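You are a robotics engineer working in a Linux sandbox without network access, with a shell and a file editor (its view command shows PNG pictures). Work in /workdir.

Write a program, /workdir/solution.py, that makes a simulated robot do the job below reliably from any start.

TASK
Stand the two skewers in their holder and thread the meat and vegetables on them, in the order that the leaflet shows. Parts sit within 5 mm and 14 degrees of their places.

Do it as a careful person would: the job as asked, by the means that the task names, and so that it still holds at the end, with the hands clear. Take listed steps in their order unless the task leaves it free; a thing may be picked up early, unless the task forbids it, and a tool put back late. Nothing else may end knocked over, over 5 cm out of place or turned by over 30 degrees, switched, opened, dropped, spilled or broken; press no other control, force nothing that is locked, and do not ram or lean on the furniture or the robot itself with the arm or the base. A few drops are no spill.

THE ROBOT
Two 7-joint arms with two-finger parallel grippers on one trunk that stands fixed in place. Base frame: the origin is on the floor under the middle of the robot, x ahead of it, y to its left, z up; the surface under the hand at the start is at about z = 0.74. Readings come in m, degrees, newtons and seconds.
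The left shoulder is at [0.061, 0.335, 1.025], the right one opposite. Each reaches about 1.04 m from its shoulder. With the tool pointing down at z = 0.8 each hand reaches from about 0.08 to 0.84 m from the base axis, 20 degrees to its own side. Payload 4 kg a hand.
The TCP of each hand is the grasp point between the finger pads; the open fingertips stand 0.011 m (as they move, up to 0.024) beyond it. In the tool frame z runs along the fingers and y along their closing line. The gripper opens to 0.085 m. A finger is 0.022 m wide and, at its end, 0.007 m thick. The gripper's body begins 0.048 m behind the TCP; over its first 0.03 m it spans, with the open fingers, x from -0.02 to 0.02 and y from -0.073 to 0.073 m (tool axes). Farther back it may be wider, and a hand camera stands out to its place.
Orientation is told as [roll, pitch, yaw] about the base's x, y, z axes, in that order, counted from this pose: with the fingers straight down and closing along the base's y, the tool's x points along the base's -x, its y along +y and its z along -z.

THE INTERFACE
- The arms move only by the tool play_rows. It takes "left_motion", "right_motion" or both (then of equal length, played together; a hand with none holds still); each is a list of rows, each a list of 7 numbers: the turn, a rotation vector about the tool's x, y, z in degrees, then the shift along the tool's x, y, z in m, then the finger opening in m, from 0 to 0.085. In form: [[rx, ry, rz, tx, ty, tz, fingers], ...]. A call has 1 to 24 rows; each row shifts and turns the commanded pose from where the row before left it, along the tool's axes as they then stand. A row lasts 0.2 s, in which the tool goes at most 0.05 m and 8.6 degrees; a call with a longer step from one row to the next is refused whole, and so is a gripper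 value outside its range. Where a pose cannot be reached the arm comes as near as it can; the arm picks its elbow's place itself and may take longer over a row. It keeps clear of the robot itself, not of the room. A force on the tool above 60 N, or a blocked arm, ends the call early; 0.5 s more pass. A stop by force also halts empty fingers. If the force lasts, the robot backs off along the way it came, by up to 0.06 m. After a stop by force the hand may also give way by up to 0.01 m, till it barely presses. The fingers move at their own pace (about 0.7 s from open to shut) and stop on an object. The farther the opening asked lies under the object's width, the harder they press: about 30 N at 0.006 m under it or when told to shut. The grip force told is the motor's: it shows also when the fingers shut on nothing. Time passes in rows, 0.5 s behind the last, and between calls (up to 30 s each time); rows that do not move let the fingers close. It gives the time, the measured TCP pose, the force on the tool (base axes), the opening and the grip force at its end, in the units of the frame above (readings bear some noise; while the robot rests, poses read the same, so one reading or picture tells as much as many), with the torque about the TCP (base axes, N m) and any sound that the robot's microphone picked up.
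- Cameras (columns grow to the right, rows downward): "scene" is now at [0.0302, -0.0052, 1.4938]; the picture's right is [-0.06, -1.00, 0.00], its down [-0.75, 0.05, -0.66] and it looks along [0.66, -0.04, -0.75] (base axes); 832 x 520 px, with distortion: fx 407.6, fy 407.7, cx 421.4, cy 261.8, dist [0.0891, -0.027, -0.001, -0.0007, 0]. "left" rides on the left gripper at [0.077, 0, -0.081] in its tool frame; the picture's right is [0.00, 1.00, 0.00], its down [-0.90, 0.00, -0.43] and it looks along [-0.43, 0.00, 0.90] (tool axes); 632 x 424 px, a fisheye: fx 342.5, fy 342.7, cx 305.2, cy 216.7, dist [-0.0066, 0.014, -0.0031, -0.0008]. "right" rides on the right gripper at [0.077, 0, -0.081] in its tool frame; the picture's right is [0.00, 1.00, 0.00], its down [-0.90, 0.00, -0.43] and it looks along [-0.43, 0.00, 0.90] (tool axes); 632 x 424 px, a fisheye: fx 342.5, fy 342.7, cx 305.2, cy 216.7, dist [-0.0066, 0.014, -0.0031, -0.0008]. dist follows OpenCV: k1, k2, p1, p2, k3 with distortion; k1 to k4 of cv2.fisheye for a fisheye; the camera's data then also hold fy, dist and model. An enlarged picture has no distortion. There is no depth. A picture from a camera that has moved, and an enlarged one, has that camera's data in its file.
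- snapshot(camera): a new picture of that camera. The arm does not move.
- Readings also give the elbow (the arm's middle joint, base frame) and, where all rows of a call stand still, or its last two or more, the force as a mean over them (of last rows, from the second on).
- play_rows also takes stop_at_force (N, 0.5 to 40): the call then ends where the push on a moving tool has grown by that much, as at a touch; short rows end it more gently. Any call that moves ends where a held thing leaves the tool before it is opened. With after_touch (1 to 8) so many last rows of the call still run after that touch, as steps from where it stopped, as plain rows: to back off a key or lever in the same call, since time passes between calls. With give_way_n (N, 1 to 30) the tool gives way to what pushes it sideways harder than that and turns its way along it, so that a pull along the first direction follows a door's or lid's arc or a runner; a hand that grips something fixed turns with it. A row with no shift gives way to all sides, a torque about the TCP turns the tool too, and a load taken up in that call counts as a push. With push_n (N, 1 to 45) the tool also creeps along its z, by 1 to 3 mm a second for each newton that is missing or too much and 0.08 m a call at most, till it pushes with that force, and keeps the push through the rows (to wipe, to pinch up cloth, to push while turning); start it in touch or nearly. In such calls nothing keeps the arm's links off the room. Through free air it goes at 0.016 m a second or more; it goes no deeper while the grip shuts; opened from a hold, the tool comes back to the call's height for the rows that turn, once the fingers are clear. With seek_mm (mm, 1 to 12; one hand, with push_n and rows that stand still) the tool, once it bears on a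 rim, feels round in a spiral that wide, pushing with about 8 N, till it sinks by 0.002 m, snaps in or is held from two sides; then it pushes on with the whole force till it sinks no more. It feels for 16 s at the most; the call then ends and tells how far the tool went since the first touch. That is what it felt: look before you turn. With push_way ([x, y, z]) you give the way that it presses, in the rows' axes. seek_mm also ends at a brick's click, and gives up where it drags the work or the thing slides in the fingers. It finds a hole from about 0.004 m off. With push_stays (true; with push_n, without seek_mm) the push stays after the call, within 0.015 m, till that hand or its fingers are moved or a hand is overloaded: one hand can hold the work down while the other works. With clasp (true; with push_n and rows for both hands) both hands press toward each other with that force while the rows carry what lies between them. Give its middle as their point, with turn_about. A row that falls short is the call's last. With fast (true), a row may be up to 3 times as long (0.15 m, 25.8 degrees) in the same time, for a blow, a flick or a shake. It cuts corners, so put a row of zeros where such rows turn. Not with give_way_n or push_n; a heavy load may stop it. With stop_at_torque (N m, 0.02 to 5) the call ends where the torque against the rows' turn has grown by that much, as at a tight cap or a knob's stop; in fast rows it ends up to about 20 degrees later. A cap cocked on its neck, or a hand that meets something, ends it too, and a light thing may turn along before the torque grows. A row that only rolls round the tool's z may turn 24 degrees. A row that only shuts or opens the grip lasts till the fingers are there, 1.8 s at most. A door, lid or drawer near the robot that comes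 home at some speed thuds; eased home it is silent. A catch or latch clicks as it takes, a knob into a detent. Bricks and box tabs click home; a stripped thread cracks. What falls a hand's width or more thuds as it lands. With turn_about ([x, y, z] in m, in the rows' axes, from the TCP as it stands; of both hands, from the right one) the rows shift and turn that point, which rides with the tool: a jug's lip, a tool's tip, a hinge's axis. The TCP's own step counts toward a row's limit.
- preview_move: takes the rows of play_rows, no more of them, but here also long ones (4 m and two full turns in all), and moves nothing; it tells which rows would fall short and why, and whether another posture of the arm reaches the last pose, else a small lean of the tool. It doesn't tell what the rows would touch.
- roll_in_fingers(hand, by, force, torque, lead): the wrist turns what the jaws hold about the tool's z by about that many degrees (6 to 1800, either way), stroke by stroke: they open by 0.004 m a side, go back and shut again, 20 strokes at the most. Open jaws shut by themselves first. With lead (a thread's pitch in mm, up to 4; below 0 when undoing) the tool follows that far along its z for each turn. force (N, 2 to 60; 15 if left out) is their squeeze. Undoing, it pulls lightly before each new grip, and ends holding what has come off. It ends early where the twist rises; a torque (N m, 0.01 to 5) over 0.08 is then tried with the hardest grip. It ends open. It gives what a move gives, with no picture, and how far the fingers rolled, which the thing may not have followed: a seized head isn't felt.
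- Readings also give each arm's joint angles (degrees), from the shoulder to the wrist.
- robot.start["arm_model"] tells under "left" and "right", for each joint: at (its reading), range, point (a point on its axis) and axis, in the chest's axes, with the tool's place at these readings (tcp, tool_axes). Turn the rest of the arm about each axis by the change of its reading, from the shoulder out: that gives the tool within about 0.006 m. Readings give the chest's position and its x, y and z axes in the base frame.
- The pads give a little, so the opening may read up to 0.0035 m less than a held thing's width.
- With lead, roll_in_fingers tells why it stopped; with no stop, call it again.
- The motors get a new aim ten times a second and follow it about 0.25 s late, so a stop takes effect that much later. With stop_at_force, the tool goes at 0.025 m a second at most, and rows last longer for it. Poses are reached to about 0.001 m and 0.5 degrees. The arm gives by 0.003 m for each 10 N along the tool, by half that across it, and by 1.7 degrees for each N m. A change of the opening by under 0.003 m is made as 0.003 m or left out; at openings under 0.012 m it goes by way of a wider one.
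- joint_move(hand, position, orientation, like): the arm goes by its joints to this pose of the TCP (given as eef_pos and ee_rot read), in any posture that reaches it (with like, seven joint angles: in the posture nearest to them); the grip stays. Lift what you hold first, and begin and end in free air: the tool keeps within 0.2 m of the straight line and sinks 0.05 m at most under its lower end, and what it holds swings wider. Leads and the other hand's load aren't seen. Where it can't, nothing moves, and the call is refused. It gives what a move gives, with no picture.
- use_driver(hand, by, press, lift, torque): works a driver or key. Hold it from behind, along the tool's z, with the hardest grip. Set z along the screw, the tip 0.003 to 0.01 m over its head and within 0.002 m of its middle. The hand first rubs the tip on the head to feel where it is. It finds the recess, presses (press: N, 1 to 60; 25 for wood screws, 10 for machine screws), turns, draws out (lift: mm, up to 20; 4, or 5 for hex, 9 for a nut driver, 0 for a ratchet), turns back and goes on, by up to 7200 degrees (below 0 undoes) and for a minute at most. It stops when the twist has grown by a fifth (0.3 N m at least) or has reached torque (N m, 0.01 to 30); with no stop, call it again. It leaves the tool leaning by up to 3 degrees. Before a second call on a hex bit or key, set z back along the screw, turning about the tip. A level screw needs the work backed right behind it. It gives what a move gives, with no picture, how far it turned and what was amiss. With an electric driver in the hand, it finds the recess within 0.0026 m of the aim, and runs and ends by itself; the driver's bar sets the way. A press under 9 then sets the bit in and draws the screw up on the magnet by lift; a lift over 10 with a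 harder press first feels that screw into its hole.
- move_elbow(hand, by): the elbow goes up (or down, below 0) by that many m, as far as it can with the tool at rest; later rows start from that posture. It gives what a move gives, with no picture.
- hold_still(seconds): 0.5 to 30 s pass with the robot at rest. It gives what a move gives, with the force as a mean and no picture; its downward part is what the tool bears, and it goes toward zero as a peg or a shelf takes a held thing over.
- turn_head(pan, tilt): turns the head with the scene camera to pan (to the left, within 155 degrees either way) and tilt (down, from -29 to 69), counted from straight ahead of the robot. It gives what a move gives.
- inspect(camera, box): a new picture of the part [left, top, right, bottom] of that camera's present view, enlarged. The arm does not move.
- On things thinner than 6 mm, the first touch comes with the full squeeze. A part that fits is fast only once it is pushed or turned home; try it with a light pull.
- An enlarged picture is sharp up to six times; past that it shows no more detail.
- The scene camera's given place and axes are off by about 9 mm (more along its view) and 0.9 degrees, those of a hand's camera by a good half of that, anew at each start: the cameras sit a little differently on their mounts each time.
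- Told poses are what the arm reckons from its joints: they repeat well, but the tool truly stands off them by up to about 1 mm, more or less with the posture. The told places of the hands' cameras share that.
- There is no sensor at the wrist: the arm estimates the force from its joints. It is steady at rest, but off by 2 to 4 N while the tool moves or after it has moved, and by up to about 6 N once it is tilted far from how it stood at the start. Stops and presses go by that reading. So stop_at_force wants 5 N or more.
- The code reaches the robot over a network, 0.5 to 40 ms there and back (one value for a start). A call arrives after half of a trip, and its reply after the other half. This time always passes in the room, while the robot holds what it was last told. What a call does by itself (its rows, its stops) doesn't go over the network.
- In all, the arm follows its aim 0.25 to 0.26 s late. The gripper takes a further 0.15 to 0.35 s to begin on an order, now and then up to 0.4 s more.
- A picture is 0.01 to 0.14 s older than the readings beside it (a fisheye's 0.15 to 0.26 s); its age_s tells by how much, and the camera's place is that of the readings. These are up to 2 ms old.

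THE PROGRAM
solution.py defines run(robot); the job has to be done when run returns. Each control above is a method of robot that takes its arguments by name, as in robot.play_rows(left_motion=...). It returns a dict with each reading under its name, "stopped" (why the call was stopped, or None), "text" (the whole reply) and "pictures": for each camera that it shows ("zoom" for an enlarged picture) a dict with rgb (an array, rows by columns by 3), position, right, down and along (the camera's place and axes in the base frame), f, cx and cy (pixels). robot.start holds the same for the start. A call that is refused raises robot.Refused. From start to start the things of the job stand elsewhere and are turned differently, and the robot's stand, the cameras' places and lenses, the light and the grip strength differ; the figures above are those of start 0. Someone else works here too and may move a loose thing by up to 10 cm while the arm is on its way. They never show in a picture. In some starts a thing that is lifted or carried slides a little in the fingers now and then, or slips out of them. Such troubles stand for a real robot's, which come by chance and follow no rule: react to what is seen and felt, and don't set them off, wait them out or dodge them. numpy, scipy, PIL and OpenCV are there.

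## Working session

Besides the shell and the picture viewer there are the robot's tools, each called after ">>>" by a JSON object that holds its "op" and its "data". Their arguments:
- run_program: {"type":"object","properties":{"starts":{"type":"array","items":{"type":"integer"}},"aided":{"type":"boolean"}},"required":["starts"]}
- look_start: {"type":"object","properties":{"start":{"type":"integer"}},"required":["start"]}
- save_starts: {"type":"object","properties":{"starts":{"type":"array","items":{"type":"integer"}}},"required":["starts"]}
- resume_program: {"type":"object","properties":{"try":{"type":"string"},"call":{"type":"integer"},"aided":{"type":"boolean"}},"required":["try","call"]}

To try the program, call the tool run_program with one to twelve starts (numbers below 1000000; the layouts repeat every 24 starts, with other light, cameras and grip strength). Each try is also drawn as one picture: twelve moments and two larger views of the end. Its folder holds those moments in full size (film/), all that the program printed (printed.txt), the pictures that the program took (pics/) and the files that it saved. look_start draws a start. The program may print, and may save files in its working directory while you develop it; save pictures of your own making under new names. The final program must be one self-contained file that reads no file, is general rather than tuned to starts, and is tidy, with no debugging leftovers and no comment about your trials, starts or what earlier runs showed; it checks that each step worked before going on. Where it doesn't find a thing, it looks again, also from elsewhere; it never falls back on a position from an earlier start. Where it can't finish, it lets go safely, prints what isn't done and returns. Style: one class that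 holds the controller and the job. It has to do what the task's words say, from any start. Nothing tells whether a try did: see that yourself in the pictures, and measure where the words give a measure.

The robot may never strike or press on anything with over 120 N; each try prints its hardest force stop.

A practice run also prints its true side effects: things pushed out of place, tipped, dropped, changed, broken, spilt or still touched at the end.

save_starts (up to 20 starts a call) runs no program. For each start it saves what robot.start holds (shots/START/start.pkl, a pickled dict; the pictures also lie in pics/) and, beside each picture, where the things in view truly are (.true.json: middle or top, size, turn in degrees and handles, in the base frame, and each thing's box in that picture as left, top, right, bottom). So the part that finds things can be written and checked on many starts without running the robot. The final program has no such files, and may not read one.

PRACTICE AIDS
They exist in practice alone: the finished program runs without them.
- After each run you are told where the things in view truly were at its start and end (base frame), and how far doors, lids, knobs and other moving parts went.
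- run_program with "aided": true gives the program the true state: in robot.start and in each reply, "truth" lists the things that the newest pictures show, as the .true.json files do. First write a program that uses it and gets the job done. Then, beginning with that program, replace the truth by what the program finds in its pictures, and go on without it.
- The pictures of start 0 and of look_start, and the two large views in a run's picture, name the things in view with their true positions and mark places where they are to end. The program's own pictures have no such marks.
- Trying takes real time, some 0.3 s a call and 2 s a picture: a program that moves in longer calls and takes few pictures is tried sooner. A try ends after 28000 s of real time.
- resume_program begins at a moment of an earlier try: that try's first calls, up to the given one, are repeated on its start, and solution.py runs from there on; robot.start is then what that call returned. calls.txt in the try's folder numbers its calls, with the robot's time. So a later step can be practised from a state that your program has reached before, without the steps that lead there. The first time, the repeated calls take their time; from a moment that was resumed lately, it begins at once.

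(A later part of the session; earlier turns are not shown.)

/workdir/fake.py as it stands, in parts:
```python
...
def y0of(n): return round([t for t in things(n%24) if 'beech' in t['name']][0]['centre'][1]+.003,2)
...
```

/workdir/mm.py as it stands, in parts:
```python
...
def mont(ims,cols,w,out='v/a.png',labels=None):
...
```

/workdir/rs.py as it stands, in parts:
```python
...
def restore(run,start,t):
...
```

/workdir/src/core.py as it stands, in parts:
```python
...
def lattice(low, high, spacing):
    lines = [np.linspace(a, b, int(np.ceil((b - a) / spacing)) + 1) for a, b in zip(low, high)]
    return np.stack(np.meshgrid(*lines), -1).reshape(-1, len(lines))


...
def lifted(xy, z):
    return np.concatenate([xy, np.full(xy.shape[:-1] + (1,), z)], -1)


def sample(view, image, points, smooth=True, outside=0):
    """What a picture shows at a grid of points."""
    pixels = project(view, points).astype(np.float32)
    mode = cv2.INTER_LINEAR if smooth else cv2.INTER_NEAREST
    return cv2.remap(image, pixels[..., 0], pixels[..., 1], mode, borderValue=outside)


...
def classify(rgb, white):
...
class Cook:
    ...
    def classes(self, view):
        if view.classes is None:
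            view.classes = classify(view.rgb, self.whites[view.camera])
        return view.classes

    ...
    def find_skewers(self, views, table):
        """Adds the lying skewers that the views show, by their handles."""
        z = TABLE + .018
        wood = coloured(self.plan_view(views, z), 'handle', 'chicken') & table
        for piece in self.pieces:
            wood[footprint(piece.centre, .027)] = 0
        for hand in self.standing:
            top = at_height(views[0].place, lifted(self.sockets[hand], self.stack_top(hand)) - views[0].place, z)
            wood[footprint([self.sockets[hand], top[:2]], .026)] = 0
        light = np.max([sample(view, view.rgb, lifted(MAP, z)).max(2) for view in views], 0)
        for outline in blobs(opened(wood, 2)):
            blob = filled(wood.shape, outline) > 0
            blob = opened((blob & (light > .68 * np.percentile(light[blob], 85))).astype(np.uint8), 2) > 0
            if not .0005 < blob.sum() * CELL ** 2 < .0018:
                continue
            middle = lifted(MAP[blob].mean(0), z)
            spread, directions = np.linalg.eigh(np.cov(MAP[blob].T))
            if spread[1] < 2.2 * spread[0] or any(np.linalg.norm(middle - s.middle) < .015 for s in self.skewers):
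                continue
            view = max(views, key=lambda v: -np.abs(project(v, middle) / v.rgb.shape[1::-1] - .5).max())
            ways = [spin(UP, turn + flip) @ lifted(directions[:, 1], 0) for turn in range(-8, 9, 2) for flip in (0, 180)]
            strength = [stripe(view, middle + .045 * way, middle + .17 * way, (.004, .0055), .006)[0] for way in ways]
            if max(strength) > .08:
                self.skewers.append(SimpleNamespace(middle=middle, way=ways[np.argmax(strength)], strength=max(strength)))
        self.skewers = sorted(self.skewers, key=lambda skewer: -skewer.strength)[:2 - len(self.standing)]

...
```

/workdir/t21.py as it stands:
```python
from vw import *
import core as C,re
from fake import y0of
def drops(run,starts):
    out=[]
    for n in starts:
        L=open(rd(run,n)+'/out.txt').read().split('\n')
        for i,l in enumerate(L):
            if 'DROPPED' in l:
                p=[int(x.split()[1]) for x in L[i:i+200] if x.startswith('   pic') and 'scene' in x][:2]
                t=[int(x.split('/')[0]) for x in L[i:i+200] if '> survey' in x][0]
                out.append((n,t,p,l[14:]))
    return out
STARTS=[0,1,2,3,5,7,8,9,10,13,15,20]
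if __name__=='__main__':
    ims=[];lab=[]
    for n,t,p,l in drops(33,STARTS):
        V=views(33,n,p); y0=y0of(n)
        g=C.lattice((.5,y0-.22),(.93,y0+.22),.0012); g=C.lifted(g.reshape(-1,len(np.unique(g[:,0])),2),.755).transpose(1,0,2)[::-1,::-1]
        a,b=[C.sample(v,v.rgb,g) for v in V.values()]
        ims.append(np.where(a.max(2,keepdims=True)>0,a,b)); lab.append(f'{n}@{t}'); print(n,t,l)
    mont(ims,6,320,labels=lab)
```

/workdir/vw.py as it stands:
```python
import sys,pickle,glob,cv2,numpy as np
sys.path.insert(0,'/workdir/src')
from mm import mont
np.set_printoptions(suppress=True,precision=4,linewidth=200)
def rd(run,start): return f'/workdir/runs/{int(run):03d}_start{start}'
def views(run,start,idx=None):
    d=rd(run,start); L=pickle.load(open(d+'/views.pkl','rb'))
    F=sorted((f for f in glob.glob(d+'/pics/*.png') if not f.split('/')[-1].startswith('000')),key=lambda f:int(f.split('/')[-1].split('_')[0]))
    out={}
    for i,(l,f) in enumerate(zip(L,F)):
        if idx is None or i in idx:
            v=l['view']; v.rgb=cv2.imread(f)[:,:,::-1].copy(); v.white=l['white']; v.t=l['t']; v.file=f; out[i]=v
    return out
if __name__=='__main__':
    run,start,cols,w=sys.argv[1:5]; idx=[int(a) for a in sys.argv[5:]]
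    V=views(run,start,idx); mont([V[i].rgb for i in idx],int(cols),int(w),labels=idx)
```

View /workdir/v/a.png

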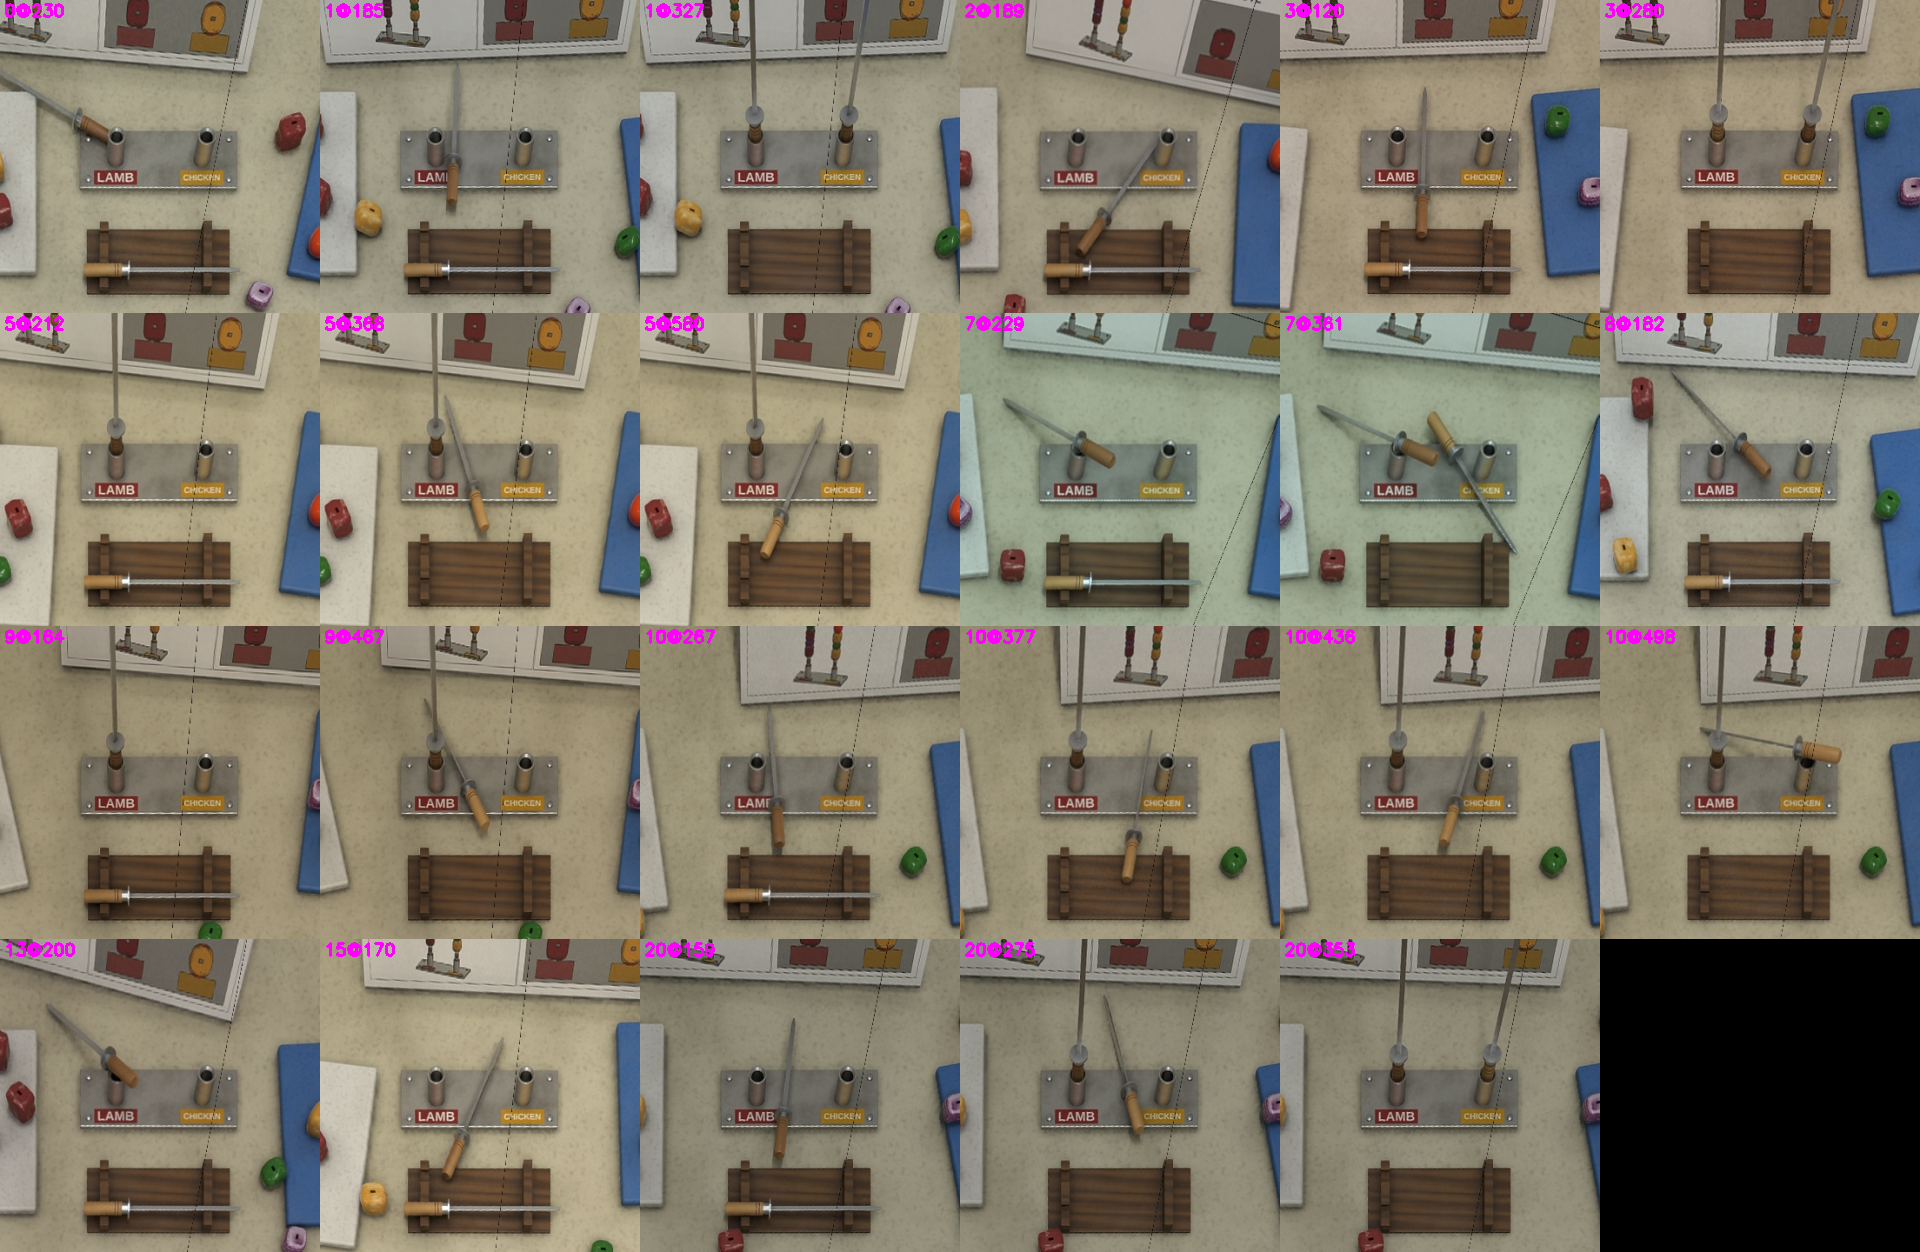

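```bash
cd /workdir && for n in 0 2 3 5 7 8 9 13 15; do echo "== $n"; sed -n '/DROPPED/,$p' runs/033_start$n/out.txt | grep "TROUBLE\|TRUE.*tilt [0-9]*$\|stripe \|^  [0-9]* ->\|> stand \|fingers . (0)" | grep -v "kind=" | sed 's/^ *//; s/strength=//; s/middle=//' | cut -c1-170 | head -14; done
```

```text
== 0
TROUBLE test drop
265/465 > stand {[690.8 -151.6 758.0] way=[-25.5 999.7 0.0] 0.10797698}
TROUBLE the handle is not where it was
288/499 > stand {[557.8 -16.9 758.0] way=[-12.0 -999.9 0.0] 0.6909308}
stripe 1.870 [1.8 -0.1 -0.7]
stripe 1.870 [-1.4 -0.0 -0.6]
{[556.1 -23.7 759.9] way=[-0.0 -1000.0 -3.4] 0.6909308} [556.1 -83.5 759.7] TRUE [0.556, -0.103, 0.759] err [0.1 -1.7 0.6] yaw 180.0 tilt 90
512 -> {hand=right pose=[556.1 -89.2 775.4|90 0 -20] width=0.0060 way=[939.7 0.0 -342.0] socket=left}
stripe 2.358 [-1.1 0.0 -0.0]
fingers r (0) 0.0059 28.4
545 -> ([0.0 0.0 16.7], [939.7 0.0 -342.0])
352/594 > stand {[695.0 -161.3 758.0] way=[16.4 999.9 0.0] 0.11717103}
TROUBLE the handle is not where it was
372/625 > stand {[693.3 -163.9 758.0] way=[35.9 999.4 0.0] 0.11030767}
== 2
TROUBLE test drop
208/384 > stand {[603.6 -111.0 758.0] way=[826.8 -562.4 0.0] 0.09593879}
stripe 0.529 [2.6 3.8 -1.8]
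stripe 1.413 [-0.1 -0.2 -0.1]
{[606.5 -111.4 753.0] way=[841.9 -524.1 -128.8] 0.09593879} [657.6 -143.2 745.1] TRUE [0.674, -0.156, 0.751] err [0.7 2.2 -8.5] yaw -125.0 tilt 92
395 -> None
395 -> None
TROUBLE there is no way to take the skewer
231/424 > stand {[694.2 -208.7 758.0] way=[-24.3 999.7 0.0] 0.10770365}
TROUBLE the handle is not where it was
252/457 > stand {[557.2 -71.6 758.0] way=[14.9 -999.9 0.0] 0.8959797}
stripe 1.669 [2.0 -0.1 -0.8]
stripe 2.025 [-1.3 -0.0 -0.5]
{[554.9 -73.8 760.7] way=[2.6 -1000.0 -1.5] 0.8959797} [555.1 -133.4 760.6] TRUE [0.556, -0.153, 0.759] err [-0.9 -1.8 1.6] yaw 180.0 tilt 90
== 3
TROUBLE test drop
139/242 > stand {[693.7 -162.5 758.0] way=[-40.0 999.2 0.0] 0.11365785}
TROUBLE the handle is not where it was
159/279 > stand {[693.8 -163.1 758.0] way=[16.9 999.9 0.0] 0.121926054}
TROUBLE the handle is not where it was
168/298 > stand {[558.5 -19.8 758.0] way=[7.0 -1000.0 0.0] 0.97541153}
stripe 1.907 [1.8 -0.1 -0.8]
stripe 1.994 [-1.4 -0.0 -0.5]
{[556.0 -24.3 760.4] way=[-0.4 -1000.0 -3.5] 0.97541153} [556.0 -84.0 760.2] TRUE [0.556, -0.103, 0.759] err [-0.0 -2.3 1.1] yaw 180.0 tilt 90
310 -> {hand=right pose=[556.0 -89.7 775.9|90 0 -20] width=0.0060 way=[939.7 -0.0 -342.0] socket=left}
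stripe 2.426 [-0.8 0.0 -0.0]
fingers r (0) 0.0059 28.7
344 -> ([0.0 0.0 16.7], [939.7 -0.0 -342.0])
216/379 > stand {[639.2 -75.2 758.0] way=[999.4 -33.4 0.0] 0.1711758}
== 5
TROUBLE test drop
228/423 > stand {[694.0 -101.0 758.0] way=[-69.8 997.6 0.0] 0.14378}
TROUBLE the handle is not where it was
257/469 > stand {[691.1 -101.4 758.0] way=[-14.3 999.9 0.0] 0.13800229}
TROUBLE the handle is not where it was
273/495 > stand {[559.2 31.1 758.0] way=[9.8 -1000.0 0.0] 0.48110148}
stripe 2.137 [1.6 -0.1 -0.7]
stripe 2.204 [-1.0 -0.0 -0.4]
{[555.4 26.3 760.6] way=[-0.2 -1000.0 -2.0] 0.48110148} [555.4 -33.3 760.5] TRUE [0.556, -0.053, 0.759] err [-0.7 -1.7 1.4] yaw 180.0 tilt 90
508 -> {hand=right pose=[555.4 -39.0 776.2|90 0 -20] width=0.0060 way=[939.7 -0.0 -342.0] socket=left}
stripe 2.414 [-0.3 0.0 0.0]
fingers r (0) 0.0059 28.7
TROUBLE the skewer has slid too far in the fingers
342/604 > stand {[558.1 30.4 758.0] way=[12.4 -999.9 0.0] 0.4576843}
== 7
TROUBLE test drop
237/409 > stand {[734.6 -170.0 758.0] way=[487.0 873.4 0.0] 0.14202341}
TROUBLE the handle is not where it was
245/424 > stand {[734.5 -169.3 758.0] way=[511.4 859.3 0.0] 0.13047321}
TROUBLE the handle is not where it was
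256/443 > stand {[558.2 -120.8 758.0] way=[11.8 -999.9 0.0] 1.0742118}
stripe 1.835 [2.2 -0.1 -0.9]
stripe 2.013 [-0.9 -0.0 -0.3]
{[555.1 -122.8 759.0] way=[4.2 -1000.0 -4.3] 1.0742118} [555.4 -182.2 758.8] TRUE [0.556, -0.203, 0.759] err [-0.5 -0.8 -0.3] yaw 180.0 tilt 90
455 -> {hand=right pose=[555.4 -188.0 774.5|90 0 -20] width=0.0060 way=[939.7 0.0 -342.0] socket=left}
stripe 2.302 [-0.5 -0.0 0.0]
fingers r (0) 0.006 36.6
484 -> ([-0.0 0.0 16.7], [939.7 0.0 -342.0])
TROUBLE the handle does not go into the socket
== 8
TROUBLE test drop
192/335 > stand {[726.7 -94.3 758.0] way=[721.7 692.2 0.0] 0.14590615}
stripe 0.351 [0.1 -0.1 0.1]
TROUBLE the blade is not where it was
201/353 > stand {[726.8 -94.4 758.0] way=[722.1 691.8 0.0] 0.15979995}
stripe 0.301 [-0.5 0.6 -0.3]
TROUBLE the blade is not where it was
212/373 > stand {[558.6 -20.6 758.0] way=[11.1 -999.9 0.0] 0.7834514}
stripe 1.819 [2.1 -0.1 -0.9]
stripe 1.949 [-1.2 -0.0 -0.4]
{[555.9 -23.5 760.8] way=[4.2 -1000.0 -6.9] 0.7834514} [556.1 -83.1 760.4] TRUE [0.556, -0.103, 0.759] err [0.2 -1.5 1.2] yaw 180.0 tilt 90
387 -> {hand=right pose=[556.1 -88.9 776.1|90 0 -20] width=0.0060 way=[939.7 0.0 -342.0] socket=left}
stripe 2.356 [-0.5 -0.0 0.0]
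fingers r (0) 0.006 27.5
== 9
TROUBLE test drop
183/340 > stand {[694.7 -101.2 758.0] way=[17.5 999.8 0.0] 0.10406242}
TROUBLE the handle is not where it was
212/391 > stand {[692.0 -104.0 758.0] way=[-69.8 997.6 0.0] 0.101806074}
TROUBLE the handle is not where it was
228/418 > stand {[557.4 34.5 758.0] way=[-3.0 -1000.0 0.0] 0.5025195}
stripe 2.235 [1.3 -0.0 -0.5]
stripe 2.300 [-0.7 -0.0 -0.3]
{[556.0 26.2 759.6] way=[3.3 -1000.0 6.0] 0.5025195} [556.2 -33.2 760.0] TRUE [0.556, -0.053, 0.759] err [0.2 -1.8 1.1] yaw 180.0 tilt 90
429 -> {hand=right pose=[556.2 -38.9 775.7|90 0 -20] width=0.0060 way=[939.7 -0.0 -342.0] socket=left}
stripe 2.226 [-0.7 -0.0 0.0]
fingers r (0) 0.0059 19.7
TROUBLE the skewer has slid too far in the fingers
284/510 > stand {[556.8 34.3 758.0] way=[-11.9 -999.9 0.0] 0.47258285}
== 13
TROUBLE test drop
208/382 > stand {[744.7 -49.3 758.0] way=[669.0 743.3 0.0] 0.11285068}
TROUBLE the handle is not where it was
220/402 > stand {[558.5 -17.8 758.0] way=[1.3 -1000.0 0.0] 0.6762681}
stripe 0.879 [4.5 -0.4 -2.0]
stripe 2.173 [-0.6 -0.0 -0.2]
{[555.5 -24.0 761.2] way=[7.8 -999.9 -13.7] 0.6762681} [556.0 -84.1 760.4] TRUE [0.556, -0.103, 0.759] err [0.1 -2.0 1.1] yaw 180.0 tilt 90
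415 -> {hand=right pose=[556.0 -90.1 776.0|90 0 -21] width=0.0060 way=[939.7 0.0 -342.0] socket=left}
stripe 2.384 [-1.9 -0.0 -0.1]
fingers r (0) 0.0059 28.3
446 -> ([-0.0 0.0 16.7], [939.7 0.0 -342.0])
278/491 > stand {[768.2 -76.2 758.0] way=[580.4 814.3 0.0] 0.20468685}
stripe 0.849 [-0.8 0.6 -0.4]
stripe 0.331 [1.0 -0.7 0.3]
== 15
TROUBLE test drop
174/314 > stand {[627.3 -13.5 758.0] way=[918.4 -395.7 0.0] 0.16709605}
stripe 0.775 [0.6 1.4 -0.6]
stripe 1.025 [0.2 0.4 0.2]
{[629.3 -14.7 754.3] way=[932.4 -359.9 -31.2] 0.16709605} [684.5 -36.0 752.5] TRUE [0.704, -0.043, 0.75] err [0.8 -0.9 1.8] yaw -111.0 tilt 92
330 -> {hand=right pose=[686.2 -36.7 774.1|159 0 -5] width=0.0060 way=[998.6 -0.0 -52.3] socket=left}
stripe 0.666 [0.5 1.2 0.0]
fingers r (0) 0.0 21.6
TROUBLE the fingers did not shut on the skewer
197/354 > stand {[629.9 -7.7 758.0] way=[911.6 -411.2 0.0] 0.19315217}
stripe 0.549 [1.8 3.9 -1.6]
stripe 1.065 [-0.3 -0.7 -0.3]
{[632.0 -8.6 753.7] way=[920.0 -379.7 -96.8] 0.19315217} [687.6 -31.6 747.9] TRUE [0.706, -0.039, 0.751] err [0.5 -0.4 -5.1] yaw 60.0 tilt 91
367 -> None
```

```bash
cd /workdir && cat > t22.py <<'E'
from t21 import *
PAL=np.array([(200,200,200),(120,120,60),(0,0,255),(90,40,20),(255,120,0),(255,220,120),(255,255,0),(160,0,60),(255,0,0),(0,200,0),(200,0,255)],np.uint8)
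def looks(run,n):
    L=open(rd(run,n)+'/out.txt').read().split('\n'); out=[]
    for i,l in enumerate(L):
        if '> examine_skewer' in l:
            m=np.array(re.search(r'middle=\[([^\]]*)\]',l)[1].split(),float)/1e3; w=np.array(re.search(r'way=\[([^\]]*)\]',l)[1].split(),float)/1e3
            p=[];tr=None
            for x in L[i+1:i+80]:
                if x.startswith('   pic'): p.append(int(x.split()[1]))
                if 'TRUE' in x: tr=x[x.index('TRUE'):]
                if 'TROUBLE' in x or '> plan' in x: break
            out.append((int(l.split('/')[0]),m,w,p,tr))
    return out
if __name__=='__main__':
    ims=[];lab=[]
    for n in STARTS:
        seen=[]
        for t,m,w,p,tr in looks(33,n):
            y0=y0of(n)
            if abs(w[1])>.99 or not p or any(np.linalg.norm(m-s)<.012 for s in seen): continue
            seen.append(m); V=views(33,n,p[:1])
            for i,v in V.items():
                ims+= [v.rgb, PAL[C.classify(v.rgb,v.white)]]; lab+=[f'{n}@{t} {i}']*2
    print(len(ims)); ims=[cv2.resize(i,(240,170),interpolation=cv2.INTER_AREA) for i in ims]; mont(ims,8,240,labels=lab)
E
python3 t22.py
```

```text
36
```

View /workdir/v/a.png

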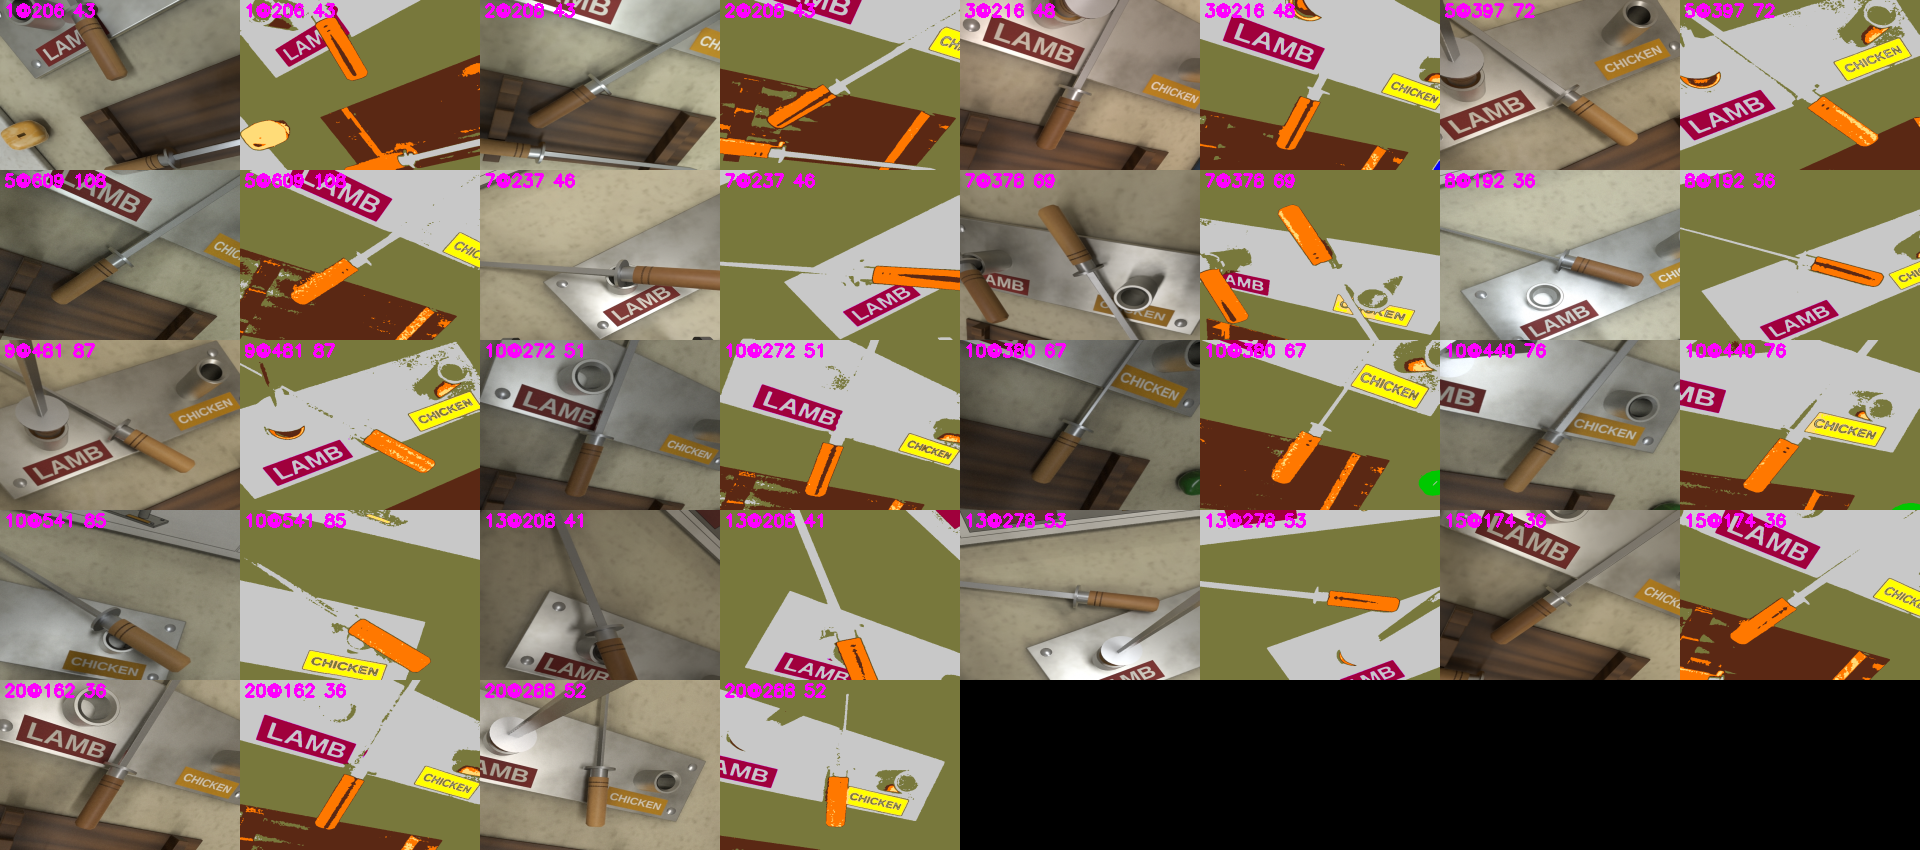

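```bash
cd /workdir && cat > t23.py <<'E'
from t21 import *
from t22 import PAL
from rs import restore
import sys
ims=[];lab=[]
for n,t,p,l in drops(33,STARTS):
    f,c,S=restore(33,n,t+.9); y0=y0of(n)
    g=C.lattice((.5,y0-.22),(.93,y0+.22),.0015); g=C.lifted(g.reshape(-1,len(np.unique(g[:,0])),2),.758).transpose(1,0,2)[::-1,::-1]
    a,b=[C.sample(v,v.rgb,g) for v in S]; ok=a.max(2,keepdims=True)>0
    im=np.where(ok,a,b)
    if len(sys.argv)>1:
        a,b=[PAL[C.sample(v,c.classes(v),g,False)] for v in S]; im=np.where(ok,a,b)
    im=np.ascontiguousarray(im)
    px=lambda P:(int((g[0,0,1]-P[1])/.0015),int((g[0,0,0]-P[0])/.0015))
    for s in c.skewers:
        cv2.circle(im,px(s.middle),5,(0,255,0),1); cv2.line(im,px(s.middle+s.way*.19),px(s.middle+s.way*.21),(0,255,0),2)
    ims.append(im); lab.append(f'{n}@{t} '+' '.join('%.2f'%s.strength for s in c.skewers))
mont(ims,6,300,labels=lab)
E
python3 t23.py 1
```

```text
(no output)
```

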